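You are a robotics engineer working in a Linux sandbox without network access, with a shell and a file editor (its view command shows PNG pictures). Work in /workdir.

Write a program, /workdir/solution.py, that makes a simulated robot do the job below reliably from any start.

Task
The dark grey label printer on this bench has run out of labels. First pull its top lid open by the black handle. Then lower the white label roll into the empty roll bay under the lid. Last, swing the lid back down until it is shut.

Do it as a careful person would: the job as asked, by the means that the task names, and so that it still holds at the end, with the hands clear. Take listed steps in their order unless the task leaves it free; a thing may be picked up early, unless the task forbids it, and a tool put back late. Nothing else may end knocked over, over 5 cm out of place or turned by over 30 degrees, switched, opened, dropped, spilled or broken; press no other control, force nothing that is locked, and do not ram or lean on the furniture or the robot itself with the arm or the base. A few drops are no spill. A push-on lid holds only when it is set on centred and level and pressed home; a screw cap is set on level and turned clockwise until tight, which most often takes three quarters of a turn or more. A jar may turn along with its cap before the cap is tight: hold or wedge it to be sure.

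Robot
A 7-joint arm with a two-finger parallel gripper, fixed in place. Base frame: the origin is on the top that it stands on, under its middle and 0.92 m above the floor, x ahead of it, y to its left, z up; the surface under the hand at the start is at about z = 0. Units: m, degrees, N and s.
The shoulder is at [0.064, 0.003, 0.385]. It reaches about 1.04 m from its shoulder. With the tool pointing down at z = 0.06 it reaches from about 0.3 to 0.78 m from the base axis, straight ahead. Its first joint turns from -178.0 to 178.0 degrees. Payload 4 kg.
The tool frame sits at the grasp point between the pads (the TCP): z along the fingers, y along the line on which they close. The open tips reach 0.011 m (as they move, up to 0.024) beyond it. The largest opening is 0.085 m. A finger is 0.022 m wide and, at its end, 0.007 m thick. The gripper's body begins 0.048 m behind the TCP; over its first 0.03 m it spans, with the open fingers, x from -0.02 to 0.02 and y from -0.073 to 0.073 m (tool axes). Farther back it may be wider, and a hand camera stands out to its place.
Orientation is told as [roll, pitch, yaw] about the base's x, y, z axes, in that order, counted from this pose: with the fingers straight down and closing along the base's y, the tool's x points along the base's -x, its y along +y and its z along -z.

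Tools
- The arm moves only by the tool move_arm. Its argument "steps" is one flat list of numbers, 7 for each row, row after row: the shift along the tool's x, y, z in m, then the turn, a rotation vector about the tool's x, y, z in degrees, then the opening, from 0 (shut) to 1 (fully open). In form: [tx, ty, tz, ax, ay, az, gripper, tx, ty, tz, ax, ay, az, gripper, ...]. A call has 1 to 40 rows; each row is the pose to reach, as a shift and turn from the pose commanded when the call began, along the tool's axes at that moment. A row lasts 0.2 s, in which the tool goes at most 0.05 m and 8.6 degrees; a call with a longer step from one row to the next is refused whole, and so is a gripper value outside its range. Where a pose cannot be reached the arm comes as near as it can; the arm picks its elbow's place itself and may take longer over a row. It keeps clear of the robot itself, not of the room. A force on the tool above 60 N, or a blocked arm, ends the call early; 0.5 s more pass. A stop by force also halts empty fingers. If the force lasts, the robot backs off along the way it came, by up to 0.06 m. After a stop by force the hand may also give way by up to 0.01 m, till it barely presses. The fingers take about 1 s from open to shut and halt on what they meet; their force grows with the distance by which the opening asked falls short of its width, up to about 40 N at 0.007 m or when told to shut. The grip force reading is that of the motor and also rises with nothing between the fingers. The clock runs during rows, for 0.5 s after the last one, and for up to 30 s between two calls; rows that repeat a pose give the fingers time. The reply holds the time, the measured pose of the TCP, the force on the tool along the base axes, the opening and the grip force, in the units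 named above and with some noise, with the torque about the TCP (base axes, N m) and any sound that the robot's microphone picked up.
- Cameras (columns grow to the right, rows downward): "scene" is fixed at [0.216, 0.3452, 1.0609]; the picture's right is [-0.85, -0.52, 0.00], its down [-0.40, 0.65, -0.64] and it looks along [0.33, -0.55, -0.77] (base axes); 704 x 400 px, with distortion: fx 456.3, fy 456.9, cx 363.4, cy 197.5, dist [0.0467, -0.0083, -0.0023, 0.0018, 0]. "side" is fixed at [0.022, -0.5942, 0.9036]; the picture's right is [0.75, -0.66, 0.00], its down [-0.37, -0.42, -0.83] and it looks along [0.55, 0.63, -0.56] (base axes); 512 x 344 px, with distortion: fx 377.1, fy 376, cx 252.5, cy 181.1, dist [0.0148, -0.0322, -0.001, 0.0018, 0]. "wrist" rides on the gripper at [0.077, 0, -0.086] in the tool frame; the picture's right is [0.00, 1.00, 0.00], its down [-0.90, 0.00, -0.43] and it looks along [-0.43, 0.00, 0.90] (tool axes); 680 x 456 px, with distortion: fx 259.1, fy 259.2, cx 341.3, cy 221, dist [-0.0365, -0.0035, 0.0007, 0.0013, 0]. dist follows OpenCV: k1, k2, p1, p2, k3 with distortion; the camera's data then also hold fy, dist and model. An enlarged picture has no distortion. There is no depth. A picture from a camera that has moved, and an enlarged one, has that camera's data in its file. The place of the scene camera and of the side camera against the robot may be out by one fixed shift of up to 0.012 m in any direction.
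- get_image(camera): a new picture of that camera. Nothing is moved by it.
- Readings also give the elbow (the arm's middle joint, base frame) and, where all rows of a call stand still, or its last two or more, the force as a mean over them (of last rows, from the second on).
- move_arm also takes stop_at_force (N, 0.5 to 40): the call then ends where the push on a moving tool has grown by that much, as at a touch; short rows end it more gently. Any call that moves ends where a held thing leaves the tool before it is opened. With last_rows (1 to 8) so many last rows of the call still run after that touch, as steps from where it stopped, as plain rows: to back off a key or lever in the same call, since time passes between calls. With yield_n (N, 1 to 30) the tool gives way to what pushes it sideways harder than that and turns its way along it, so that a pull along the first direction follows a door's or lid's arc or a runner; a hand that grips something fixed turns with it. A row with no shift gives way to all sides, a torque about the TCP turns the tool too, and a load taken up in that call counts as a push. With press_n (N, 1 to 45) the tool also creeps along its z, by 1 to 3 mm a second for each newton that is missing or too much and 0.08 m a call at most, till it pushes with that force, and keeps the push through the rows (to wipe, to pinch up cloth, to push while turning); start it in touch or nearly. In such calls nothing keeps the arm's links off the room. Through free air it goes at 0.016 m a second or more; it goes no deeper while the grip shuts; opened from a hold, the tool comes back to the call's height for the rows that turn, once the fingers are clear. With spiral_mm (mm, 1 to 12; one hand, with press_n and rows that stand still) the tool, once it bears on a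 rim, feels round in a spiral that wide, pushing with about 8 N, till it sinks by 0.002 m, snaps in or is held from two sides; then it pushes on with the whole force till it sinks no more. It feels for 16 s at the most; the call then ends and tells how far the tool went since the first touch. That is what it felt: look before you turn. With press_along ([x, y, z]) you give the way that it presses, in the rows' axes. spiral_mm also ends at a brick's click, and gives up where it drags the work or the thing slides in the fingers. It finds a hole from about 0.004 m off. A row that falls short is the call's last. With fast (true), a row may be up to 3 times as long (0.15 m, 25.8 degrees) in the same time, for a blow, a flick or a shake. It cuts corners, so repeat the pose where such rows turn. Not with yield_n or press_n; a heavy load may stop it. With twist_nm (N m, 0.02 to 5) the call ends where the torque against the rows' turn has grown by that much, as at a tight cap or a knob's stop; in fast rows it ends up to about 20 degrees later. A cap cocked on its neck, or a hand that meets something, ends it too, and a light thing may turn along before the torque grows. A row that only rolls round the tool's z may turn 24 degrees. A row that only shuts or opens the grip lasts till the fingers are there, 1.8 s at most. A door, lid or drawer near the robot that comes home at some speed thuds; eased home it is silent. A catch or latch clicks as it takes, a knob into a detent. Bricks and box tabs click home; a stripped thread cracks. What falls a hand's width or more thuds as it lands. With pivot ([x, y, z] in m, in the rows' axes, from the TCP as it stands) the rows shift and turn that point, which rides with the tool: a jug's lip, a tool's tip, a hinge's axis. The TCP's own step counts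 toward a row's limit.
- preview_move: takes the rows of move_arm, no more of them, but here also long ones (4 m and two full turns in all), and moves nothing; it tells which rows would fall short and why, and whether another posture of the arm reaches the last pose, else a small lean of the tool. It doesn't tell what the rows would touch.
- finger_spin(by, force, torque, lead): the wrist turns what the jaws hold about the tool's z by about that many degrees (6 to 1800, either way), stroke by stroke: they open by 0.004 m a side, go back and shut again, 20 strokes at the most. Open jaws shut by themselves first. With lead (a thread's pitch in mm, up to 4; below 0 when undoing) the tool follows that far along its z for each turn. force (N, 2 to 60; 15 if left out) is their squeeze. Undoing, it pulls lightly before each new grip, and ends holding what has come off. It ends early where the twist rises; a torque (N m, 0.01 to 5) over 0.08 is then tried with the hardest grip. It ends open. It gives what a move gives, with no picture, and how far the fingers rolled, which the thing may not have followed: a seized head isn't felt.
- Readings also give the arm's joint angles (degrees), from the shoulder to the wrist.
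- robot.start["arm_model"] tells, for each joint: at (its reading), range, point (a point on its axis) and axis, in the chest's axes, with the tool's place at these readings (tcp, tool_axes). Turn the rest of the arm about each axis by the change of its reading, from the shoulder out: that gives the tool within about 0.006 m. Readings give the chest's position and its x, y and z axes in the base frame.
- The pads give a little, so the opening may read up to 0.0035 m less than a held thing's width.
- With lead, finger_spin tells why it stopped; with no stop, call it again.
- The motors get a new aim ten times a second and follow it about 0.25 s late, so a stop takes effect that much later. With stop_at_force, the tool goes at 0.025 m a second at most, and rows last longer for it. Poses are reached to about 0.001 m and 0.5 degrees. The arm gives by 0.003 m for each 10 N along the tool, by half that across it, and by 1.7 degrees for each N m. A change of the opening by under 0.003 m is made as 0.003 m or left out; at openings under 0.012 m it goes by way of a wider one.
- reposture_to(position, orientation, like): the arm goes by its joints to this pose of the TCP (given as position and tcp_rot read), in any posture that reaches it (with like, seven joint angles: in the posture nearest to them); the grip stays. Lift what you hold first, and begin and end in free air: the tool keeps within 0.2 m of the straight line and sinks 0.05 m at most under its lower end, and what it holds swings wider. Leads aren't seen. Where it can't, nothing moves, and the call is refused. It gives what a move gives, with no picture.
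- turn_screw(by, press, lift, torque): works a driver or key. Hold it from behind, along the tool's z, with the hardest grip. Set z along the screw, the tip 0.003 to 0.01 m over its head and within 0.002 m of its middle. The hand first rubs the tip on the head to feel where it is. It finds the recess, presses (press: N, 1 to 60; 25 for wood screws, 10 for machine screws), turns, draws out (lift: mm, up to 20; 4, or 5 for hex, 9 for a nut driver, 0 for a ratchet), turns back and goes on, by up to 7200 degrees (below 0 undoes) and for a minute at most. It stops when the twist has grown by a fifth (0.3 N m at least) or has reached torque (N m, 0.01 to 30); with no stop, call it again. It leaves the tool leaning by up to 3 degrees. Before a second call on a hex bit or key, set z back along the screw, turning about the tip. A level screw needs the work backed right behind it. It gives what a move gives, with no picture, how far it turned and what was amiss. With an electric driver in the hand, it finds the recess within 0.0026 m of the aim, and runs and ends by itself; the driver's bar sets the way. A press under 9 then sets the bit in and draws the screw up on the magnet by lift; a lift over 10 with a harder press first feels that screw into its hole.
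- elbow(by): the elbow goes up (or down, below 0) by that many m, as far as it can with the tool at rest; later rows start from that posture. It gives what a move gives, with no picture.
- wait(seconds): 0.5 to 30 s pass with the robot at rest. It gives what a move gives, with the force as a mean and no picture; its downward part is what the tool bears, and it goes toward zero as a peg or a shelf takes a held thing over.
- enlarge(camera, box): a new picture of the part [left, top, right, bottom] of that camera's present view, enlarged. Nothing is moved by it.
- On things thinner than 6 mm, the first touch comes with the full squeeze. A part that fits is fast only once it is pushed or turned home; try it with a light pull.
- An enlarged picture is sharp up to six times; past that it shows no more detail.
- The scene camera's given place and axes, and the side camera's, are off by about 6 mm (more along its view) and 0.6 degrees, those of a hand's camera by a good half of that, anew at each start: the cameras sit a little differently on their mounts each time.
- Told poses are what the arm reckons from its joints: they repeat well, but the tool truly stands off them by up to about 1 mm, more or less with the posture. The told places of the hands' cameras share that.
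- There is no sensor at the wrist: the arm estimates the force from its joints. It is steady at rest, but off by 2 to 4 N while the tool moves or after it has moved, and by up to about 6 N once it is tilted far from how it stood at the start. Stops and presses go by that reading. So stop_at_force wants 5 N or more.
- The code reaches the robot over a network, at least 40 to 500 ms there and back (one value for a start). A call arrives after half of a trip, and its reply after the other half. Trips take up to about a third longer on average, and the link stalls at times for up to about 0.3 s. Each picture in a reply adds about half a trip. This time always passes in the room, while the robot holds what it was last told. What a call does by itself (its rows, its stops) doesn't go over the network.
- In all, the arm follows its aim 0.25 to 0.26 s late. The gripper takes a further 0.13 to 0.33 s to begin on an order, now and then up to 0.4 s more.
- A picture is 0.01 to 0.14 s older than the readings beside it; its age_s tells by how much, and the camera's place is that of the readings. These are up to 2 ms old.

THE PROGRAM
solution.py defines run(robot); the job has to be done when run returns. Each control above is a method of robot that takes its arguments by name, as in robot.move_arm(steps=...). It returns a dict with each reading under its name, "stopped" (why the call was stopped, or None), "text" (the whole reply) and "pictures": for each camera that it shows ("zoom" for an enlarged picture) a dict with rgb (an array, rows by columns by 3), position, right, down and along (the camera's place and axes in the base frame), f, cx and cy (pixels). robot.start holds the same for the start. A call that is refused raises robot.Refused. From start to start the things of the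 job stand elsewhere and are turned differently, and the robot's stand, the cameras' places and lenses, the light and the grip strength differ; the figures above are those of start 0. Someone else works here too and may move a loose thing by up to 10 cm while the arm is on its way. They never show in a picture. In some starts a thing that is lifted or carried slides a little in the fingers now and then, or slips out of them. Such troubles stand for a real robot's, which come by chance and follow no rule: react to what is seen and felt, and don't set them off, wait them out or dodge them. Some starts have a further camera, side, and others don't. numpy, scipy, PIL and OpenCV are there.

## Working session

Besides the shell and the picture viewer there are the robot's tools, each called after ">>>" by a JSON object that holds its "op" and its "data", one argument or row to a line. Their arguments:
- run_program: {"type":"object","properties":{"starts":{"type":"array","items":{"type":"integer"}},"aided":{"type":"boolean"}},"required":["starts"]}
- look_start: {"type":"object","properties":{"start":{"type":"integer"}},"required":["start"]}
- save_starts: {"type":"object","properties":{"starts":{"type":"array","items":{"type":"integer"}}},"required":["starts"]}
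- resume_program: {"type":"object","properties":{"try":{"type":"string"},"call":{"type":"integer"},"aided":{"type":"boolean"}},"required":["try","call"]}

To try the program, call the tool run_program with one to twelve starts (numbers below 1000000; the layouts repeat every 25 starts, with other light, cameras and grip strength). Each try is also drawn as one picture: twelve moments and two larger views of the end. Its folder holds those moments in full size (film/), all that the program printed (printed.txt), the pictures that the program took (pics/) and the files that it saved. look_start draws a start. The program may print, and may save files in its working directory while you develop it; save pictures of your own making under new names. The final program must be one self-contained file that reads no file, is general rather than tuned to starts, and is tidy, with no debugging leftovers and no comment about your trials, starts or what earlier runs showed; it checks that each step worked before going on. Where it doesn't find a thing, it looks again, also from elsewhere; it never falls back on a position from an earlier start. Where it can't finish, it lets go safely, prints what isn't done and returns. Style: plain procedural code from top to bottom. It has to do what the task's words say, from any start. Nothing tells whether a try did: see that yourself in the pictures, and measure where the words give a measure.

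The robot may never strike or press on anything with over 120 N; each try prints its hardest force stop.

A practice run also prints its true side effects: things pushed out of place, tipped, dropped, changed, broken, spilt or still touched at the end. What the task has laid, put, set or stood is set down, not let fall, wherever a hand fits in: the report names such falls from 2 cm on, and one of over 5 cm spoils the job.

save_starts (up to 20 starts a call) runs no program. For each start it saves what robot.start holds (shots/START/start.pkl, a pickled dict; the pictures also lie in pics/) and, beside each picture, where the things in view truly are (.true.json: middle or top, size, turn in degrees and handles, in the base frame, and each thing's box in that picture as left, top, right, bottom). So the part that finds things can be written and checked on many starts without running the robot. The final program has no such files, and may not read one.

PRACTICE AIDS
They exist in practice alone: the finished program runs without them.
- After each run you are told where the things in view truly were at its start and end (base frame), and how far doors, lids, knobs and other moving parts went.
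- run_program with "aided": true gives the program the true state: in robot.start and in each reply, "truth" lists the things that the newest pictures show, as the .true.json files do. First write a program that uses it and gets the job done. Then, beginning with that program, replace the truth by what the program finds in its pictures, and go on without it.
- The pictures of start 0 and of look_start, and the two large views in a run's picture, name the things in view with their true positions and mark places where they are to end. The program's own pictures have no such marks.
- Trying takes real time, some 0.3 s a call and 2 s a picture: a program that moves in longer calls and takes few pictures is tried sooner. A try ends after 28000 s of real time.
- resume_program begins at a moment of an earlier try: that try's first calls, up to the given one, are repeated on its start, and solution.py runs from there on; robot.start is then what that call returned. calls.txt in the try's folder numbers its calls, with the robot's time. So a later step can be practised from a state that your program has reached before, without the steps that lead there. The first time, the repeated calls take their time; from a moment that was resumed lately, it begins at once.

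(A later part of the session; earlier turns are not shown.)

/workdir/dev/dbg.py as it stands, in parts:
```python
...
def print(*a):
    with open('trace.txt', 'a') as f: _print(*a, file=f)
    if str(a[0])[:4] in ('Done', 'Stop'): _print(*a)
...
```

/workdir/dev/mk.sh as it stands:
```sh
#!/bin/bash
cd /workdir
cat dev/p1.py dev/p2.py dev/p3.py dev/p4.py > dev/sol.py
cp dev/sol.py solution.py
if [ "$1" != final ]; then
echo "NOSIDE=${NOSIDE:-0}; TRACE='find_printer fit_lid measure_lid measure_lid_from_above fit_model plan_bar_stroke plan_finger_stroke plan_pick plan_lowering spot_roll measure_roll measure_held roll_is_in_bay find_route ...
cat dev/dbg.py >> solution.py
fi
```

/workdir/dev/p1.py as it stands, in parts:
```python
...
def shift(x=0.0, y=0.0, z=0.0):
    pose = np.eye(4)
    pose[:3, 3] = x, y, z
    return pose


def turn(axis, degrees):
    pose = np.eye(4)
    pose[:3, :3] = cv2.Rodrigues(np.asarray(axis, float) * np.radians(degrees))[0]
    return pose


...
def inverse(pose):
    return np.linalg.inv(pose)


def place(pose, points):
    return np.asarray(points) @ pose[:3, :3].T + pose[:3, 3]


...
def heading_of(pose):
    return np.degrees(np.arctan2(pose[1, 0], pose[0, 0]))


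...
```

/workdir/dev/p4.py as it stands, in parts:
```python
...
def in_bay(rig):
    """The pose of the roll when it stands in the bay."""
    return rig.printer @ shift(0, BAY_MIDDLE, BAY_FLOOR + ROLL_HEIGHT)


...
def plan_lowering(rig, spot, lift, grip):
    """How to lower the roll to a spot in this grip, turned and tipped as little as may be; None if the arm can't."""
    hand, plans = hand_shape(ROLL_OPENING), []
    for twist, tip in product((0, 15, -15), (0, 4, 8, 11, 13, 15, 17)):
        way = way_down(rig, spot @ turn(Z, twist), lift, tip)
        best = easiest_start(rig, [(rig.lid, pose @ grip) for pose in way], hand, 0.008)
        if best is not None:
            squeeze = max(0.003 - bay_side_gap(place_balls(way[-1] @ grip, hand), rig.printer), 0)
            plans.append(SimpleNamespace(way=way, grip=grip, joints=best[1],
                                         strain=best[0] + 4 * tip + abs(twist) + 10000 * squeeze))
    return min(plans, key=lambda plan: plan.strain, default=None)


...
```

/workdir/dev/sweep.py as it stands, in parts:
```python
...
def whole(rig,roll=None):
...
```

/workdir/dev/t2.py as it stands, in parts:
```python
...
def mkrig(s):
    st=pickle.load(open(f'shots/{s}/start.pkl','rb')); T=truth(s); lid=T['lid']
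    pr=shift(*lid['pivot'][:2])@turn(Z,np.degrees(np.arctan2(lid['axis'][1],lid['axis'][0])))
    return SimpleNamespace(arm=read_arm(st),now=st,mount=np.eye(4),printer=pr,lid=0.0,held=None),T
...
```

View /workdir/runs/033_start39/film.png

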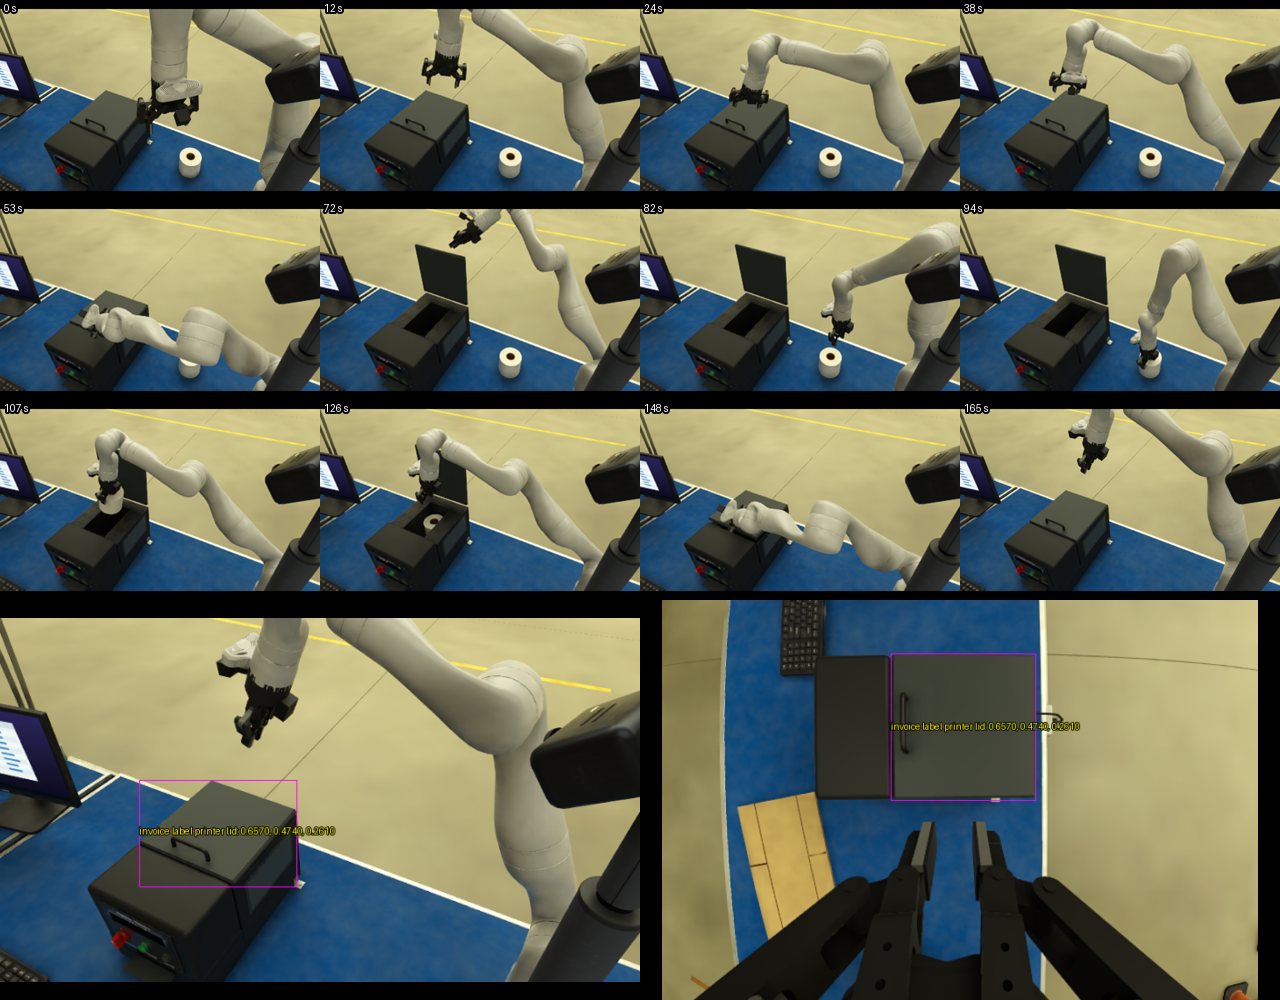

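```bash
cd /workdir; for s in 14 39 64 89 114 139; do echo; grep -E "^[0-9]+ move_a" $(find runs/033_start$s -name trace.txt) | grep -E "op0.03[89].*TRUE roll \(\[0.6" | sed 's/stopped in row.*TRUE/ TRUE/' | cut -c1-220; done
```

```text
50 move_a t114.8 p[0.6205, 0.4774, 0.3601] r[2.6, 15.7, -134.7] F[0.6, -0.4, -5.9] op0.0384/32.8 q[40, 54, -2, 32, 3, 78, 4] TRUE roll ([0.654, 0.458, 0.325], 16, -25.0)
51 move_a t123.3 p[0.6363, 0.4896, 0.1848] r[1.6, 8.8, -134.9] F[0.2, 0.3, -3.0] op0.0384/33.2 q[40, 70, -2, 26, 2, 75, 4] STOP  TRUE roll ([0.665, 0.467, 0.148], 6, -25.0)

49 move_a t110.3 p[0.6222, 0.4765, 0.3637] r[3.0, 15.9, -134.7] F[1.1, -0.7, -3.6] op0.0384/30.3 q[41, 53, -1, 32, 3, 79, 4] TRUE roll ([0.656, 0.458, 0.324], 15, -27.0)
50 move_a t118.5 p[0.6376, 0.4883, 0.1937] r[2.5, 9.3, -134.8] F[-0.1, -0.2, -5.2] op0.0384/30.5 q[41, 69, -1, 27, 3, 74, 4] STOP  TRUE roll ([0.668, 0.466, 0.148], 7, -27.0)

50 move_a t116.0 p[0.6226, 0.4744, 0.3612] r[1.5, 15.6, -134.9] F[-1.3, 0.7, -7.9] op0.0384/40.4 q[40, 54, -1, 32, 1, 79, 5] TRUE roll ([0.655, 0.455, 0.325], 16, -25.0)
51 move_a t121.6 p[0.6354, 0.4843, 0.2559] r[1.2, 12.1, -134.4] F[3.4, 3.8, -8.6] op0.0384/40.8 q[40, 62, -1, 31, 1, 74, 5] STOP  TRUE roll ([0.666, 0.464, 0.218], 10, -24.0)
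52 move_a t124.9 p[0.6204, 0.4714, 0.3916] r[1.3, 16.7, -136.0] F[-1.3, 0.8, -8.1] op0.0384/40.3 q[40, 52, -1, 30, 1, 81, 4] TRUE roll ([0.653, 0.452, 0.354], 15, -26.0)
56 move_a t129.6 p[0.6247, 0.4774, 0.3615] r[2.3, 17.4, -134.8] F[-0.6, 0.6, -6.1] op0.0384/40.6 q[40, 52, -1, 36, 2, 75, 4] TRUE roll ([0.658, 0.458, 0.325], 16, -25.0)
57 move_a t137.9 p[0.6389, 0.4876, 0.1863] r[1.7, 10.5, -135.5] F[-1.1, 0.3, -5.3] op0.0384/40.7 q[40, 68, -1, 32, 2, 70, 3] STOP  TRUE roll ([0.668, 0.465, 0.149], 7, -25.0)

50 move_a t118.8 p[0.621, 0.4759, 0.364] r[3.2, 16.0, -134.6] F[-1.0, -0.1, -8.4] op0.0385/33.7 q[41, 53, -1, 33, 3, 78, 4] TRUE roll ([0.655, 0.457, 0.326], 16, -26.0)
51 move_a t127.3 p[0.6378, 0.4889, 0.1879] r[2.5, 9.3, -134.8] F[-0.2, -1.9, -6.6] op0.0385/33.5 q[41, 70, -1, 28, 3, 74, 4] STOP  TRUE roll ([0.668, 0.466, 0.148], 7, -26.0)

49 move_a t106.8 p[0.6207, 0.4771, 0.3659] r[3.1, 16.6, -134.6] F[-0.7, -1.6, -4.3] op0.0384/23.7 q[41, 52, 0, 34, 2, 77, 4] TRUE roll ([0.655, 0.458, 0.326], 16, -27.0)
50 move_a t115.2 p[0.6361, 0.4895, 0.1898] r[2.4, 9.8, -134.9] F[-1.8, 0.1, -3.9] op0.0384/23.7 q[41, 68, 0, 30, 2, 72, 4] STOP  TRUE roll ([0.666, 0.467, 0.149], 7, -27.0)

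50 move_a t115.8 p[0.6215, 0.4756, 0.3607] r[1.7, 15.7, -134.7] F[0.5, 0.2, -5.0] op0.0384/40.9 q[40, 54, -1, 32, 1, 78, 4] TRUE roll ([0.654, 0.457, 0.325], 16, -25.0)
51 move_a t124.2 p[0.6373, 0.4878, 0.1853] r[1.2, 8.8, -134.9] F[-0.2, 0.3, -2.5] op0.0384/40.6 q[40, 70, -1, 26, 1, 75, 4] STOP  TRUE roll ([0.666, 0.465, 0.148], 6, -25.0)
```

```bash
cd /workdir; python3 - <<'E'
def sub(f,old,new):
    s=open(f).read(); assert s.count(old)==1,(f,old,s.count(old)); open(f,'w').write(s.replace(old,new))
sub('dev/p4.py','''            plans.append(SimpleNamespace(way=way, grip=grip, joints=best[1],
                                         strain=best[0] + 4 * tip + abs(twist) + 10000 * squeeze))
''','''            strain = best[0] + 3 * tip + tip ** 2 / 4 + 0.7 * abs(twist) + 10000 * squeeze
            plans.append(SimpleNamespace(way=way, grip=grip, joints=best[1], strain=strain))
''')
E
dev/mk.sh;  OMP_NUM_THREADS=1 python3 dev/sweep.py $(seq 0 24) | sed 's/.*\(low[^|]*\)|\([^|]*\).*\[/\1\2[/' | cat -n
OMP_NUM_THREADS=1 python3 dev/sweep.py synth "[(x,y,h) for h in (0,45,-45) for x,y in ((0.68,0.13),(0.72,0.13),(0.75,0.13),(0.775,0.13),(-0.68,0.13),(-0.75,0.13),(0.5,0.62),(0,0.8),(0,0.88),(0.6,-0.1))] " | cut -c1-230
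```

```text
     1	low slant0 tip0 tw0 x0 n2  pick h60 t0 [4s]
     2	low slant0 tip0 tw-0 x0 n2  pick h-105 t0 [4s]
     3	low slant0 tip0 tw-0 x0 n2  pick h-75 t0 [4s]
     4	low slant0 tip0 tw0 x0 n2  pick h-165 t0 [7s]
     5	low slant0 tip0 tw-0 x0 n2  pick h-15 t0 [4s]
     6	low slant0 tip0 tw0 x0 n2  pick h150 t0 [8s]
     7	low slant0 tip0 tw-0 x0 n2  pick h0 t12 [6s]
     8	low slant0 tip0 tw0 x0 n2  pick h180 t0 [6s]
     9	low slant0 tip0 tw0 x0 n2  pick h-30 t0 [5s]
    10	low slant0 tip0 tw0 x0 n2  pick h0 t0 [7s]
    11	low slant0 tip0 tw0 x0 n2  pick h-15 t0 [7s]
    12	low slant0 tip0 tw0 x0 n2  pick h90 t6 [6s]
    13	low slant0 tip0 tw-0 x0 n2  pick h-75 t0 [4s]
    14	low slant0 tip0 tw15 x11 n2  pick h45 t0 [5s]
    15	low slant0 tip15 tw15 x112 n2  pick h30 t0 [3s]
    16	low slant0 tip0 tw0 x0 n2  pick h-15 t0 [7s]
    17	low slant0 tip0 tw0 x0 n2  pick h-15 t0 [7s]
    18	low slant0 tip0 tw0 x0 n2  pick h0 t0 [7s]
    19	low slant0 tip0 tw0 x0 n2  pick h75 t0 [6s]
    20	low slant0 tip0 tw0 x0 n2  pick h180 t0 [7s]
    21	low slant0 tip0 tw0 x0 n2  pick h180 t0 [7s]
    22	low slant0 tip0 tw-0 x0 n2  pick h-75 t0 [4s]
    23	low slant0 tip0 tw0 x0 n2  pick h45 t0 [5s]
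    24	low slant0 tip0 tw-0 x0 n2  pick h-105 t0 [4s]
    25	low slant0 tip0 tw0 x0 n2  pick h60 t0 [5s]
(0.68, 0.13, 0) d0.68 STUCK the handle's way is out of reach [8s]
(0.72, 0.13, 0) d0.72 STUCK the handle's way is out of reach [7s]
(0.75, 0.13, 0) d0.75 STUCK the handle's way is out of reach [6s]
(0.775, 0.13, 0) d0.78 STUCK the handle's way is out of reach [5s]
(-0.68, 0.13, 0) d0.68 bar 0>92 l-69 t-30 s180 x12 | low slant0 tip4 tw15 x33 n2 | bar 92>0 l-69 t-30 s180 x15 [2s]
(-0.75, 0.13, 0) d0.75 bar 0>92 l-62 t-38 s180 x20 | low slant0 tip13 tw15 x105 n2 | bar 92>0 l-62 t-45 s180 x17 [2s]
(0.5, 0.62, 0) d0.70 bar 0>62 l-69 t30 s0 x34 | fin 62>92 l-18 t30 s180 x14 | low slant0 tip4 tw0 x34 n2 | fin 92>62 l-18 t30 s180 x30 | bar 62>0 l-69 t30 s0 x34 [3s]
(0, 0.8, 0) d0.67 bar 0>56 l-75 t0 s180 x27 | fin 56>84 l-26 t0 s180 x14 | low slant0 tip0 tw0 x0 n2 | fin 84>50 l-26 t0 s180 x18 | bar 50>0 l-75 t0 s180 x0 [5s]
(0, 0.88, 0) d0.75 STUCK the handle's way is out of reach [1s]
(0.6, -0.1, 0) d0.64 STUCK the handle's way is out of reach [7s]
(0.68, 0.13, 45) d0.68 bar 0>92 l-55 t30 s0 x45 | low slant0 tip4 tw-0 x40 n2 | bar 92>0 l-55 t30 s0 x45 [2s]
(0.72, 0.13, 45) d0.72 bar 0>88 l-69 t30 s0 x44 | low slant0 tip8 tw-15 x76 n2 | bar 88>0 l-69 t30 s0 x44 [1s]
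(0.75, 0.13, 45) d0.75 bar 0>92 l-55 t38 s0 x43 | low slant0 tip13 tw-15 x110 n2 | bar 92>0 l-55 t38 s0 x43 [2s]
(0.775, 0.13, 45) d0.78 bar 0>92 l-55 t45 s0 x42 | low slant0 tip15 tw-15 x153 n2 | bar 92>0 l-55 t45 s0 x48 [1s]
(-0.68, 0.13, 45) d0.68 bar 0>92 l-69 t-30 s180 x13 | low slant0 tip4 tw15 x35 n2 | bar 92>0 l-55 t-30 s180 x15 [2s]
(-0.75, 0.13, 45) d0.75 bar 0>92 l-62 t-38 s180 x25 | low slant0 tip13 tw15 x107 n2 | bar 92>0 l-62 t-45 s180 x17 [2s]
(0.5, 0.62, 45) d0.70 bar 0>62 l-69 t30 s180 x37 | fin 62>92 l-18 t30 s180 x11 | low slant0 tip4 tw-0 x19 n2 | fin 92>62 l-18 t30 s180 x60 | bar 62>0 l-69 t30 s180 x29 [3s]
(0, 0.8, 45) d0.67 bar 0>56 l-75 t15 s180 x9 | fin 56>84 l-26 t0 s180 x21 | low slant0 tip0 tw-0 x1 n2 | fin 84>50 l-26 t0 s180 x26 | bar 50>0 l-75 t0 s180 x0 [5s]
(0, 0.88, 45) d0.75 STUCK the handle's way is out of reach [1s]
(0.6, -0.1, 45) d0.64 STUCK the handle's way is out of reach [8s]
(0.68, 0.13, -45) d0.68 STUCK the handle's way is out of reach [11s]
(0.72, 0.13, -45) d0.72 STUCK the handle's way is out of reach [9s]
(0.75, 0.13, -45) d0.75 STUCK the handle's way is out of reach [7s]
(0.775, 0.13, -45) d0.78 STUCK the handle's way is out of reach [6s]
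(-0.68, 0.13, -45) d0.68 bar 0>92 l-69 t-30 s180 x12 | low slant0 tip4 tw15 x28 n2 | bar 92>0 l-69 t-30 s180 x15 [2s]
(-0.75, 0.13, -45) d0.75 bar 0>92 l-62 t-38 s180 x14 | low slant0 tip13 tw15 x98 n2 | bar 92>0 l-62 t-45 s180 x17 [2s]
(0.5, 0.62, -45) d0.70 bar 0>62 l-69 t30 s0 x84 | fin 62>92 l-18 t30 s180 x69 | low slant0 tip8 tw0 x108 n2 | fin 92>62 l-18 t30 s180 x87 | bar 62>0 l-62 t45 s180 x53 [2s]
(0, 0.8, -45) d0.67 bar 0>56 l-75 t15 s180 x39 | fin 56>84 l-26 t0 s180 x25 | low slant0 tip0 tw0 x15 n2 | fin 84>50 l-26 t0 s180 x30 | bar 50>0 l-69 t30 s180 x3 [4s]
(0, 0.88, -45) d0.75 STUCK the handle's way is out of reach [1s]
(0.6, -0.1, -45) d0.64 bar 0>54 l-69 t30 s0 x25 | fin 54>84 l-26 t30 s0 x27 | low slant0 tip4 tw0 x41 n2 | fin 84>48 l-26 t30 s0 x25 | bar 48>0 l-69 t30 s0 x13 [19s]
```

```bash
cd /workdir; cat > dev/lay.py <<'E'
import sys; sys.path.insert(0,'dev')
from t2 import *
rows=[]
for s in range(25):
    rig,T=mkrig(s); sh=place(inverse(rig.printer),(0,0,0)); r=place(inverse(rig.printer),T['roll']['centre']) if 'roll' in T else np.full(3,np.nan)
    rb=T['roll']['centre'] if 'roll' in T else [np.nan]*3
    rows.append((round(heading_of(rig.printer)),sh[0],sh[1],s,r[0],r[1],np.hypot(*rb[:2])))
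for r in sorted(rows): print('head %4d base in printer frame (%.3f, %.3f) layout %2d  roll in printer frame (%.2f, %.2f) roll dist %.2f'%r)
E
python3 dev/lay.py
```

```text
head  -45 base in printer frame (-0.651, 0.020) layout  8  roll in printer frame (-0.43, 0.34) roll dist 0.39
head    0 base in printer frame (-0.700, 0.070) layout 13  roll in printer frame (-0.32, 0.36) roll dist 0.48
head    0 base in printer frame (-0.650, 0.020) layout 22  roll in printer frame (-0.25, 0.30) roll dist 0.49
head    0 base in printer frame (-0.650, 0.020) layout 24  roll in printer frame (-0.30, 0.42) roll dist 0.53
head    0 base in printer frame (-0.650, 0.220) layout  0  roll in printer frame (-0.23, 0.14) roll dist 0.43
head    0 base in printer frame (-0.550, 0.020) layout 18  roll in printer frame (-0.22, 0.39) roll dist 0.49
head   45 base in printer frame (-0.800, 0.269) layout 14  roll in printer frame (-0.42, 0.09) roll dist 0.42
head   45 base in printer frame (-0.650, 0.220) layout  1  roll in printer frame (-0.54, -0.08) roll dist 0.32
head   45 base in printer frame (-0.600, 0.470) layout  4  roll in printer frame (-0.31, 0.03) roll dist 0.53
head   45 base in printer frame (-0.600, 0.269) layout 12  roll in printer frame (-0.34, 0.03) roll dist 0.35
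head   45 base in printer frame (-0.600, 0.270) layout 21  roll in printer frame (-0.36, 0.04) roll dist 0.33
head   45 base in printer frame (-0.550, 0.420) layout  2  roll in printer frame (-0.28, 0.23) roll dist 0.33
head   45 base in printer frame (-0.550, 0.420) layout 23  roll in printer frame (-0.43, 0.13) roll dist 0.32
head   45 base in printer frame (-0.200, 0.670) layout  6  roll in printer frame (-0.77, 0.09) roll dist 0.81
head   90 base in printer frame (-0.100, 0.670) layout  5  roll in printer frame (-0.38, 0.10) roll dist 0.64
head  135 base in printer frame (-0.150, 0.720) layout 11  roll in printer frame (-0.78, 0.17) roll dist 0.84
head  135 base in printer frame (0.049, 0.720) layout 20  roll in printer frame (-0.39, 0.19) roll dist 0.69
head  135 base in printer frame (0.050, 0.721) layout 17  roll in printer frame (-0.52, 0.23) roll dist 0.75
head  135 base in printer frame (0.100, 0.670) layout  9  roll in printer frame (-0.46, 0.18) roll dist 0.75
head  135 base in printer frame (0.100, 0.670) layout  3  roll in printer frame (-0.28, 0.08) roll dist 0.70
head  135 base in printer frame (0.100, 0.670) layout  7  roll in printer frame (-0.31, 0.24) roll dist 0.59
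head  135 base in printer frame (0.100, 0.670) layout 10  roll in printer frame (-0.45, 0.40) roll dist 0.61
head  135 base in printer frame (0.100, 0.670) layout 15  roll in printer frame (-0.57, 0.32) roll dist 0.75
head  135 base in printer frame (0.100, 0.670) layout 16  roll in printer frame (-0.34, 0.42) roll dist 0.51
head  135 base in printer frame (0.100, 0.670) layout 19  roll in printer frame (-0.32, 0.18) roll dist 0.65
```

```bash
cd /workdir; cat > dev/grid.py <<'E'
import sys; sys.path.insert(0,'dev')
from sweep import *
def job(a):
    x,y,h=a; rig,T=mkrig(0); rig.printer=turn(Z,h)@shift(-x,-y); rig.now=dict(rig.now)
    m=place(rig.printer,(0,0.14,0)); b=np.degrees(np.arctan2(m[1],m[0]))
    rig.now['joint angles']=[b,20,0,60,0,100,0]
    d=np.linalg.norm(in_bay(rig)[:2,3]-rig.arm.points[1,:2])
    return f'({x:.2f},{y:.2f},{h}) b{b:.0f} d{d:.2f} '+whole(rig)
if __name__=='__main__':
    jobs=[]
    pts=[(x,y) for x in (-0.55,-0.65,-0.75,-0.8) for y in (-0.08,0.02,0.17,0.32,0.47,0.57)]+[(x,y) for x in (-0.45,-0.3,-0.15,0,0.15,0.3) for y in (0.67,0.72,0.77,0.82)]
    for x,y in pts:
        for h in range(-90,181,45):
            m=place(turn(Z,h)@shift(-x,-y),(0,0.14,0)); b=np.degrees(np.arctan2(m[1],m[0]))
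            if -60<b<70: jobs.append((x,y,h))
    print(len(jobs),flush=True)
    for l in Pool(2).imap(job,jobs): print(l,flush=True)
E
time OMP_NUM_THREADS=1 python3 dev/grid.py > dev/grid.txt; grep -c . dev/grid.txt; grep -E "STUCK|NOFINGER" dev/grid.txt | cut -c1-200
```

```text
139
(-0.75,0.47,90) b66 d0.80 bar 0>68 l-62 t-45 s180 x59 | fin 68>84 l-26 t-30 s180 x29 | STUCK bay [1s]
(-0.75,0.57,0) b-30 d0.82 bar 0>58 l-62 t-45 s180 x19 | fin 58>80 l-30 t-30 s180 x52 | STUCK bay [1s]
(-0.75,0.57,45) b15 d0.81 bar 0>60 l-62 t-45 s0 x44 | fin 60>80 l-30 t-30 s180 x15 | STUCK bay [1s]
(-0.75,0.57,90) b60 d0.84 bar 0>56 l-62 t-45 s180 x40 | fin 56>76 l-34 t-30 s180 x30 | STUCK bay [1s]
(-0.80,-0.08,45) b60 d0.79 bar 0>92 l-62 t-45 s180 x23 | STUCK bay [0s]
(-0.80,0.47,0) b-22 d0.81 bar 0>62 l-62 t-45 s180 x37 | fin 62>80 l-30 t-30 s180 x18 | STUCK bay [1s]
(-0.80,0.47,45) b23 d0.81 bar 0>64 l-62 t-45 s180 x38 | fin 64>80 l-30 t-30 s180 x18 | STUCK bay [1s]
(-0.80,0.47,90) b68 d0.84 bar 0>58 l-62 t-45 s180 x38 | fin 58>72 l-38 t-30 s180 x22 | STUCK bay [1s]
(-0.80,0.57,0) b-28 d0.86 bar 0>52 l-62 t-45 s180 x34 | fin 52>72 l-38 t-30 s180 x22 | STUCK bay [1s]
(-0.80,0.57,45) b17 d0.85 bar 0>54 l-62 t-45 s180 x36 | fin 54>72 l-38 t-30 s180 x17 | STUCK bay [1s]
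(-0.80,0.57,90) b62 d0.88 STUCK the handle's way is out of reach [1s]
(-0.45,0.82,0) b-57 d0.80 STUCK the handle's way is out of reach [1s]
real	3m32.523s
user	6m55.146s
sys	0m0.223s
```

```bash
cd /workdir; grep -vE "STUCK" dev/grid.txt | grep -E "fin [0-9]+>(7|8[0-4])|\[[0-9]{2}s\]|x[0-9]{3} \| (fin|bar|low)" | cut -c1-220 | head -40
```

```text
(-0.55,0.47,0) b-31 d0.60 bar 0>78 l-69 t-30 s180 x26 | fin 78>92 l-8 t-15 s180 x7 | low slant0 tip0 tw0 x0 n2 | fin 92>74 l-23 t0 s180 x36 | bar 74>0 l-69 t-30 s180 x15 [4s]
(-0.55,0.47,90) b59 d0.61 bar 0>90 l-62 t-45 s180 x59 | low slant0 tip0 tw0 x0 n2 | fin 90>64 l-30 t0 s180 x31 | bar 64>0 l-75 t-15 s180 x27 [10s]
(-0.55,0.57,45) b7 d0.64 bar 0>78 l-62 t-45 s180 x37 | fin 78>92 l-18 t-15 s180 x26 | low slant0 tip0 tw-0 x0 n2 | fin 92>72 l-18 t-15 s180 x30 | bar 72>0 l-62 t-38 s180 x8 [3s]
(-0.55,0.57,90) b52 d0.66 bar 0>70 l-69 t-30 s180 x52 | fin 70>92 l-8 t-30 s180 x12 | low slant0 tip0 tw15 x15 n2 | fin 92>70 l-23 t-15 s180 x19 | bar 70>0 l-69 t-30 s180 x53 [3s]
(-0.65,0.47,0) b-27 d0.68 bar 0>78 l-62 t-45 s180 x23 | fin 78>92 l-8 t-30 s180 x8 | low slant0 tip4 tw0 x16 n2 | fin 92>74 l-28 t-15 s180 x9 | bar 74>0 l-62 t-45 s180 x5 [3s]
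(-0.65,0.47,45) b18 d0.67 bar 0>84 l-62 t-45 s0 x60 | fin 84>92 l-3 t-30 s180 x21 | low slant0 tip4 tw-0 x16 n2 | fin 92>78 l-23 t-15 s180 x29 | bar 78>0 l-55 t-45 s180 x9 [3s]
(-0.75,0.32,-45) b-58 d0.75 bar 0>80 l-62 t-45 s180 x49 | fin 80>92 l-13 t-30 s180 x23 | low slant0 tip11 tw15 x77 n2 | fin 92>74 l-18 t-30 s180 x14 | bar 74>0 l-62 t-45 s180 x22 [2s]
(-0.80,0.32,0) b-13 d0.76 bar 0>80 l-62 t-45 s180 x25 | fin 80>92 l-18 t-30 s180 x14 | low slant0 tip13 tw15 x110 n2 | fin 92>74 l-23 t-30 s180 x13 | bar 74>0 l-62 t-45 s180 x21 [2s]
(-0.80,0.32,45) b32 d0.77 bar 0>84 l-62 t-45 s180 x30 | fin 84>92 l-18 t-30 s180 x20 | low slant0 tip15 tw15 x124 n2 | fin 92>78 l-23 t-30 s180 x24 | bar 78>0 l-62 t-45 s180 x19 [2s]
(-0.45,0.77,0) b-54 d0.75 bar 0>54 l-69 t-30 s0 x35 | fin 54>82 l-28 t-30 s180 x2 | low slant0 tip11 tw0 x63 n2 | fin 82>48 l-33 t-15 s180 x13 | bar 48>0 l-75 t-15 s180 x3 [3s]
(-0.45,0.82,45) b-12 d0.76 bar 0>52 l-69 t-30 s0 x16 | fin 52>82 l-28 t-30 s180 x26 | low slant0 tip13 tw0 x81 n2 | fin 82>48 l-38 t-15 s180 x3 | bar 48>0 l-75 t-15 s180 x3 [3s]
(-0.45,0.82,90) b33 d0.77 bar 0>52 l-69 t-30 s180 x15 | fin 52>82 l-28 t-30 s180 x41 | low slant0 tip13 tw15 x97 n2 | fin 82>48 l-38 t-15 s180 x9 | bar 48>0 l-75 t-15 s180 x4 [3s]
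(-0.30,0.82,135) b69 d0.73 bar 0>54 l-69 t-30 s0 x16 | fin 54>84 l-26 t-30 s180 x18 | low slant0 tip8 tw0 x41 n2 | fin 84>48 l-31 t-15 s180 x37 | bar 48>0 l-69 t-30 s180 x9 [4s]
(0.30,0.82,180) b66 d0.73 bar 0>54 l-75 t15 s180 x30 | fin 54>82 l-28 t30 s180 x30 | low slant0 tip8 tw0 x40 n2 | fin 82>48 l-38 t0 s0 x3 | bar 48>0 l-75 t0 s0 x4 [3s]
```

>>> {"op": "run_program", "data": {
  "starts": [14,39,64,89,114,139,13,38,63,160,178,8],
  "aided": true
}}

```text
start 14: the program ran to its end; ended at 170 s after 70 calls; force stops 0; side effects: none; picture: runs/034_start14/film.png
truly, at the start (base frame, m): invoice label printer lid middle [0.657, 0.474, 0.261], turned to -0.0 degrees (shut 0.0, open 100.0); label roll middle [0.395, 0.136, 0.052], turned -39.0 degrees
truly, at the end (base frame, m): invoice label printer lid middle [0.657, 0.474, 0.261], turned to -0.0 degrees (shut 0.0, open 100.0); label roll middle [0.661, 0.466, 0.142], turned -7.0 degrees
truly, parts that move: invoice label printer lid turns from 0 (shut) to 100 (open) degrees: -0 at the start, -0 to 91 on the way, -0 at the end; invoice label printer print button slides from 0 (shut) to 4 (open) mm: -0 at the start, -0 to -0 on the way, -0 at the end; invoice label printer power switch turns from 0 (shut) to 90 (open) degrees: -0 at the start, -0 to -0 on the way, -0 at the end
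Done: the roll stands in the bay and the lid is shut.

start 39: the program ran to its end; ended at 165 s after 69 calls; force stops 0; side effects: none; picture: runs/034_start39/film.png
truly, at the start (base frame, m): invoice label printer lid middle [0.657, 0.474, 0.261], turned to -0.0 degrees (shut 0.0, open 100.0); label roll middle [0.395, 0.136, 0.052], turned -39.0 degrees
truly, at the end (base frame, m): invoice label printer lid middle [0.657, 0.474, 0.261], turned to -0.0 degrees (shut 0.0, open 100.0); label roll middle [0.665, 0.465, 0.142], turned -7.0 degrees
truly, parts that move: invoice label printer lid turns from 0 (shut) to 100 (open) degrees: -0 at the start, -0 to 91 on the way, -0 at the end; invoice label printer print button slides from 0 (shut) to 4 (open) mm: -0 at the start, -0 to -0 on the way, -0 at the end; invoice label printer power switch turns from 0 (shut) to 90 (open) degrees: -0 at the start, -0 to -0 on the way, -0 at the end
Done: the roll stands in the bay and the lid is shut.

start 64: the program ran to its end; ended at 171 s after 70 calls; force stops 0; side effects: none; picture: runs/034_start64/film.png
truly, at the start (base frame, m): invoice label printer lid middle [0.658, 0.474, 0.261], turned to -0.0 degrees (shut 0.0, open 100.0); label roll middle [0.395, 0.136, 0.052], turned -39.0 degrees
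truly, at the end (base frame, m): invoice label printer lid middle [0.658, 0.474, 0.261], turned to -0.0 degrees (shut 0.0, open 100.0); label roll middle [0.666, 0.464, 0.142], turned -7.0 degrees
truly, parts that move: invoice label printer lid turns from 0 (shut) to 100 (open) degrees: -0 at the start, -0 to 91.3 on the way, -0 at the end; invoice label printer print button slides from 0 (shut) to 4 (open) mm: -0 at the start, -0 to -0 on the way, -0 at the end; invoice label printer power switch turns from 0 (shut) to 90 (open) degrees: -0 at the start, -0 to -0 on the way, -0 at the end
Done: the roll stands in the bay and the lid is shut.

start 89: the program ran to its end; ended at 171 s after 69 calls; force stops 0; side effects: none; picture: runs/034_start89/film.png
truly, at the start (base frame, m): invoice label printer lid middle [0.658, 0.474, 0.261], turned to -0.0 degrees (shut 0.0, open 100.0); label roll middle [0.395, 0.136, 0.052], turned -39.0 degrees
truly, at the end (base frame, m): invoice label printer lid middle [0.658, 0.474, 0.261], turned to -0.0 degrees (shut 0.0, open 100.0); label roll middle [0.665, 0.465, 0.142], turned -10.0 degrees
truly, parts that move: invoice label printer lid turns from 0 (shut) to 100 (open) degrees: -0 at the start, -0 to 89.7 on the way, -0 at the end
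Done: the roll stands in the bay and the lid is shut.

start 114: the program ran to its end; ended at 159 s after 68 calls; force stops 0; side effects: none; picture: runs/034_start114/film.png
truly, at the start (base frame, m): invoice label printer lid middle [0.657, 0.474, 0.261], turned to -0.0 degrees (shut 0.0, open 100.0); label roll middle [0.395, 0.136, 0.052], turned -39.0 degrees
truly, at the end (base frame, m): invoice label printer lid middle [0.657, 0.474, 0.261], turned to -0.0 degrees (shut 0.0, open 100.0); label roll middle [0.663, 0.466, 0.142], turned -9.0 degrees
truly, parts that move: invoice label printer lid turns from 0 (shut) to 100 (open) degrees: -0 at the start, -0 to 89.3 on the way, -0 at the end; invoice label printer print button slides from 0 (shut) to 4 (open) mm: -0 at the start, -0 to -0 on the way, -0 at the end; invoice label printer power switch turns from 0 (shut) to 90 (open) degrees: -0 at the start, -0 to -0 on the way, -0 at the end
Done: the roll stands in the bay and the lid is shut.

start 139: the program ran to its end; ended at 171 s after 70 calls; force stops 0; side effects: none; picture: runs/034_start139/film.png
truly, at the start (base frame, m): invoice label printer lid middle [0.658, 0.474, 0.261], turned to -0.0 degrees (shut 0.0, open 100.0); label roll middle [0.395, 0.136, 0.052], turned -39.0 degrees
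truly, at the end (base frame, m): invoice label printer lid middle [0.658, 0.474, 0.261], turned to -0.0 degrees (shut 0.0, open 100.0); label roll middle [0.664, 0.464, 0.142], turned -6.0 degrees
truly, parts that move: invoice label printer lid turns from 0 (shut) to 100 (open) degrees: -0 at the start, -0 to 91.4 on the way, -0 at the end
Done: the roll stands in the bay and the lid is shut.

start 13: the program ran to its end; ended at 165 s after 65 calls; force stops 0; side effects: none; picture: runs/034_start13/film.png
truly, at the start (base frame, m): invoice label printer lid middle [0.7, 0.07, 0.261], turned to -0.0 degrees (shut 0.0, open 100.0); label roll middle [0.381, 0.289, 0.052], turned -71.0 degrees
truly, at the end (base frame, m): invoice label printer lid middle [0.7, 0.07, 0.261], turned to -0.0 degrees (shut 0.0, open 100.0); label roll middle [0.702, 0.061, 0.142], turned -114.0 degrees
truly, parts that move: invoice label printer lid turns from 0 (shut) to 100 (open) degrees: -0 at the start, -0 to 90.4 on the way, -0 at the end; invoice label printer print button slides from 0 (shut) to 4 (open) mm: -0 at the start, -0 to -0 on the way, -0 at the end; invoice label printer power switch turns from 0 (shut) to 90 (open) degrees: -0 at the start, -0 to -0 on the way, -0 at the end
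Done: the roll stands in the bay and the lid is shut.

start 38: the program ran to its end; ended at 160 s after 66 calls; force stops 0; side effects: none; picture: runs/034_start38/film.png
truly, at the start (base frame, m): invoice label printer lid middle [0.7, 0.07, 0.261], turned to -0.0 degrees (shut 0.0, open 100.0); label roll middle [0.381, 0.289, 0.052], turned -71.0 degrees
truly, at the end (base frame, m): invoice label printer lid middle [0.7, 0.07, 0.261], turned to -0.0 degrees (shut 0.0, open 100.0); label roll middle [0.7, 0.058, 0.142], turned -115.0 degrees
truly, parts that move: invoice label printer lid turns from 0 (shut) to 100 (open) degrees: -0 at the start, -0 to 91.8 on the way, -0 at the end; invoice label printer print button slides from 0 (shut) to 4 (open) mm: -0 at the start, -0 to -0 on the way, -0 at the end; invoice label printer power switch turns from 0 (shut) to 90 (open) degrees: -0 at the start, -0 to -0 on the way, -0 at the end
Done: the roll stands in the bay and the lid is shut.

start 63: the program ran to its end; ended at 172 s after 65 calls; force stops 0; side effects: none; picture: runs/034_start63/film.png
truly, at the start (base frame, m): invoice label printer lid middle [0.7, 0.07, 0.261], turned to -0.0 degrees (shut 0.0, open 100.0); label roll middle [0.381, 0.289, 0.052], turned -71.0 degrees
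truly, at the end (base frame, m): invoice label printer lid middle [0.7, 0.07, 0.261], turned to -0.0 degrees (shut 0.0, open 100.0); label roll middle [0.701, 0.059, 0.142], turned -97.0 degrees
truly, parts that move: invoice label printer lid turns from 0 (shut) to 100 (open) degrees: -0 at the start, -0 to 91.6 on the way, -0 at the end; invoice label printer print button slides from 0 (shut) to 4 (open) mm: -0 at the start, -0 to -0 on the way, -0 at the end; invoice label printer power switch turns from 0 (shut) to 90 (open) degrees: -0 at the start, -0 to -0 on the way, -0 at the end
Done: the roll stands in the bay and the lid is shut.

start 160: the program ran to its end; ended at 199 s after 91 calls; force stops 0; side effects: none; picture: runs/034_start160/film.png
truly, at the start (base frame, m): invoice label printer lid middle [0.445, 0.304, 0.261], turned to -0.0 degrees (shut 0.0, open 100.0); label roll middle [0.581, -0.197, 0.052], turned -83.0 degrees
truly, at the end (base frame, m): invoice label printer lid middle [0.445, 0.304, 0.261], turned to -0.0 degrees (shut 0.0, open 100.0); label roll middle [0.453, 0.312, 0.142], turned 66.0 degrees
truly, parts that move: invoice label printer lid turns from 0 (shut) to 100 (open) degrees: -0 at the start, -0 to 90.6 on the way, -0 at the end; invoice label printer power switch turns from 0 (shut) to 90 (open) degrees: -0 at the start, -0 to -0 on the way, -0 at the end
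Done: the roll stands in the bay and the lid is shut.

start 178: the program ran to its end; ended at 196 s after 85 calls; force stops 0; side effects: none; picture: runs/034_start178/film.png
truly, at the start (base frame, m): invoice label printer lid middle [0.445, 0.304, 0.261], turned to -0.0 degrees (shut 0.0, open 100.0); label roll middle [0.684, 0.15, 0.052], turned -170.0 degrees
truly, at the end (base frame, m): invoice label printer lid middle [0.445, 0.304, 0.261], turned to -0.0 degrees (shut 0.0, open 100.0); label roll middle [0.453, 0.312, 0.142], turned -50.0 degrees
truly, parts that move: invoice label printer lid turns from 0 (shut) to 100 (open) degrees: -0 at the start, -0 to 90.8 on the way, -0 at the end; invoice label printer power switch turns from 0 (shut) to 90 (open) degrees: -0 at the start, -0 to -0 on the way, -0 at the end
Done: the roll stands in the bay and the lid is shut.

start 8: the program ran to its end; ended at 153 s after 66 calls; force stops 0; side effects: none; picture: runs/034_start8/film.png
truly, at the start (base frame, m): invoice label printer lid middle [0.545, -0.375, 0.261], turned to -0.0 degrees (shut 0.0, open 100.0); label roll middle [0.382, 0.069, 0.052], turned 30.0 degrees
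truly, at the end (base frame, m): invoice label printer lid middle [0.545, -0.375, 0.261], turned to -0.0 degrees (shut 0.0, open 100.0); label roll middle [0.537, -0.383, 0.142], turned 17.0 degrees
truly, parts that move: invoice label printer lid turns from 0 (shut) to 100 (open) degrees: -0 at the start, -0 to 91.1 on the way, -0 at the end
Done: the roll stands in the bay and the lid is shut.
```

```bash
cd /workdir; python3 dev/sum.py 'runs/034*' | cut -c1-400; mkdir -p dev/v4; cp dev/p[1-4].py dev/v4/; dev/mk.sh; echo "KINDS=['low','mid','moved']" >> solution.py; cat dev/inject.py >> solution.py; python3 -c "import ast;ast.parse(open('solution.py').read())"
```

```text
034_start8 | P err -0.8,0.9,0.5,-0.31° | lid 91.0:91.4(0.71) | lid -0.0:0.1(0.94,hi) | grip -14 -14 -14 -14 -15 -6 -7 -7 -6 | sh .00 .92 .97 .95 .78
034_start13 | P err 5.3,2.6,0.5,0.49° | lid 90.4:90.6(0.75) | lid -0.0:0.0(0.83,hi) | grip -14 -15 -14 -15 -15 -14/4° -14/3° -15 | sh .00 .93 .93 .96 .91
034_start14 | P err -0.1,1.1,0.2,-0.03° | lid 91.0:91.2(0.71) | lid -0.0:0.0(0.78,hi) | grip -14 -14 -14 -14 -16/7° -19/15° -19/15° -18/14° -16/5° | sh .00 .90 .88 .89 .99
034_start38 | P err -1.2,-0.4,0.1,0.03° | lid 91.7:91.8(0.79) | lid -0.0:0.0(0.80,hi) | grip -14 -14 -14 -14 -9 -10 -10 -9 | sh .00 .86 .96 .97 .83
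034_start39 | P err 1.3,1.1,0.3,0.04° | lid 91.0:90.9(0.83) | lid -0.0:0.0(0.77,hi) | grip -14 -15 -14 -6/2° 0/2° -2/6° -1/13° -1/13° 1/5° | sh .00 .95 .96 .90 .00
034_start63 | P err 0.6,1.1,0.4,0.11° | lid 91.6:91.7(0.77) | lid -0.0:0.0(0.92,hi) | grip -14 -14 -14 -9 -9 -9 -8 | sh .00 .96 .93 .91 .82
034_start64 | P err -0.5,-0.4,0.5,-0.36° | lid 91.3:91.0(0.69) | lid -0.0:0.0(0.82,hi) | grip -13 -14 -13 -13 -14 -16/7° -18/15° -17/14° -15/4° | sh .00 .96 .97 .97 .00
034_start89 | find_route=None | P err 0.6,2.3,-0.9,0.13° | lid 89.7:89.4(0.81) | lid -0.0:0.0(0.81,hi) | grip -15 -15 -15 -11 -11 -13/7° -12/14° -13/14° -13/14° -11/6° | sh .00 .78 .94 .91 .00
034_start114 | P err 1.8,2.1,-0.1,0.13° | lid 89.3:89.1(0.73) | lid -0.0:0.0(0.90,hi) | grip -14 -12 -11 -12 -12 -14/7° -17/14° -17/14° -15/5° | sh .00 .92 .90 .90 .00
034_start139 | P err -0.5,0.2,1.0,-0.06° | lid 91.3:91.3(0.74) | lid -0.0:0.0(0.84,hi) | grip -13 -14 -13 -16/7° -18/15° -18/14° -15/5° | sh .00 .90 .95 .96 .00
034_start160 | P err -1.2,-0.9,-0.2,-0.23° | lid 69.6:69.7(0.93,hi) | lid 90.6:91.1(0.93) | lid 64.3:64.5(0.78) | lid -0.0:0.5(0.74,hi) | grip -14 -14 -12 -13 -13 -12 | sh .00 .92 .97 .94 .82
034_start178 | P err -0.3,0.0,0.6,0.01° | lid 69.7:69.9(0.69) | lid 90.8:90.9(0.94) | lid 64.2:64.2(0.84) | find_route=None | lid -0.0:0.0(0.91,hi) | grip -14 -14 -13 -14 -14 -14 -15 -14 -14 | sh .00 .96 .94 .96 .79
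```

```bash
cd /workdir; cat > dev/perr.py <<'E'
import sys,re,glob,ast,os
import numpy as np
out={}
for run in sorted(glob.glob('runs/0[23]*')):
    if int(run[5:8])<22: continue
    f=glob.glob(run+'/**/trace.txt',recursive=True)
    if not f: continue
    piv=None
    for l in open(f[0]):
        if l.startswith('TRUE') and 'pivot' in l: d=ast.literal_eval(l[5:]); piv=np.array(d['pivot'][:2]); ang=np.arctan2(d['axis'][1],d['axis'][0])
        if l.startswith('#   printer') and piv is not None:
            v=[float(x) for x in re.findall(r'-?[\d.]+(?:e-?\d+)?',l)]; h=np.radians(v[5])
            R=lambda a:np.array([[np.cos(a),-np.sin(a)],[np.sin(a),np.cos(a)]])
            e=[R(-ang)@(np.array(v[:2])+R(h)@(0,y)-piv-R(ang)@(0,y))*1000 for y in (0.128,0.25)]
            out[int(run.split('start')[1])]=(e[0][0],e[1][1],v[2]*1000,v[5]-np.degrees(ang),*v[6:12])
A=np.array(list(out.values())); print(len(A),'std',A.std(0)[:4].round(2),'mean',A.mean(0)[:4].round(2))
for k,v in sorted(out.items(),key=lambda kv:-np.hypot(*kv[1][:2]))[:10]: print(k,np.round(v[:4],2),np.round(np.array(v[4:7])*1000,1),np.round(v[7:],2))
E
python3 dev/perr.py; grep -B22 "^#   printer" $(find runs/034_start13 -name trace.txt) | cut -c1-170
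```

```text
42 std [1.07 0.76 0.44 0.25] mean [ 0.33  0.6   0.26 -0.01]
13 [4.2  2.59 0.5  0.49] [ 0.7 -2.9  3.5] [0.07 0.05 0.02]
111 [0.85 2.89 0.1  0.47] [ 1.8 -0.1  0.9] [ 0.01  0.01 -0.  ]
107 [ 1.87  1.7  -0.3   0.05] [-3.1 -0.8 -3.3] [ 0.09 -0.14 -0.05]
114 [ 2.48  0.21 -0.1   0.13] [ 2.6  1.9 -1.9] [-0.08  0.13  0.08]
89 [ 1.77  1.2  -0.9   0.13] [  0.2  -0.8 -10.3] [0.16 0.02 0.02]
6 [ 0.18  1.97 -0.5   0.55] [ 3.2  3.  -3.5] [-0.27  0.18  0.07]
126 [-1.33  1.13 -0.2  -0.16] [ 1.2 -2.1 -3.2] [ 0.13 -0.01 -0.04]
109 [ 1.72  0.28 -0.4   0.31] [-0.8  3.  -2.9] [-0.01 -0.03 -0.02]
160 [ 0.72  1.48 -0.2  -0.23] [ 3.6 -0.9 -2.8] [0.04 0.25 0.09]
132 [-1.56  0.49 -0.1  -0.41] [ 3.3 -1.5 -1.4] [-0.04  0.15  0.05]
TRUE {'name': 'invoice label printer lid', 'centre': [0.7, 0.07, 0.261], 'axis': [1.0, 0.0, 0.0], 'pivot': [0.7, -0.07, 0.27]}
TRUE {'name': 'label roll', 'centre': [0.381, 0.289, 0.052]}
# find_route -> ([-9, 8, 0, 60, 0, 112, -138], [16, 42, 0, 16, 0, 110, -138])
1 repost t6.4 p[0.353, -0.0086, 0.6647] r[7.6, 0.3, -109.2] F[0.6, 0.2, 0.4] op0.0851/0.0 q[73, -7, 59, 61, 11, 116, 63] TRUE lid -0.0 TRUE roll ([0.381, 0.289, 0.052], 0
2 repost t12.3 p[0.3712, -0.0116, 0.652] r[0.9, 7.5, 142.4] F[0.5, 0.6, 0.9] op0.0851/0.1 q[46, 0, 44, 61, 6, 114, -37]
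3 repost t18.1 p[0.4052, -0.0556, 0.6094] r[-0.2, -0.1, 32.9] F[-0.1, 0.9, -0.6] op0.0851/0.1 q[-8, 8, 1, 60, 0, 112, -138]
4 repost t21.1 p[0.6539, 0.1657, 0.5568] r[-8.3, -8.4, 58.5] F[-0.4, -0.8, 1.1] op0.0851/0.0 q[15, 43, -2, 14, 2, 111, -138]
# find_route -> ([17, 31, 0, 57, 1, 80, -49])
7 repost t27.8 p[0.6303, 0.1705, 0.4519] r[-8.8, 8.3, 147.2] F[1.1, 0.4, 0.9] op0.0851/0.1 q[17, 31, 0, 57, 1, 80, -49]
# find_route -> ([12, 32, 0, 37, 0, 99, 46])
10 repost t34.7 p[0.6292, 0.1253, 0.5496] r[8.4, 8.6, -121.4] F[0.7, 0.4, 0.3] op0.0851/0.1 q[11, 32, -2, 37, 1, 99, 45]
# find_route -> ([11, 41, 0, 38, -1, 89, 137])
13 repost t41.5 p[0.6931, 0.1304, 0.4625] r[8.5, -8.2, -32.7] F[0.1, -0.2, 0.0] op0.0851/0.1 q[11, 41, -2, 38, 1, 90, 136]
# share printer 0.89
# share printer 0.69
# find_printer -> None [1.8s]
#   printer pose[ 0.7053 -0.0674  0.0005  0.      0.      0.4923] mount pose[ 0.0007 -0.0029  0.0035  0.0687  0.0501  0.0214]
```

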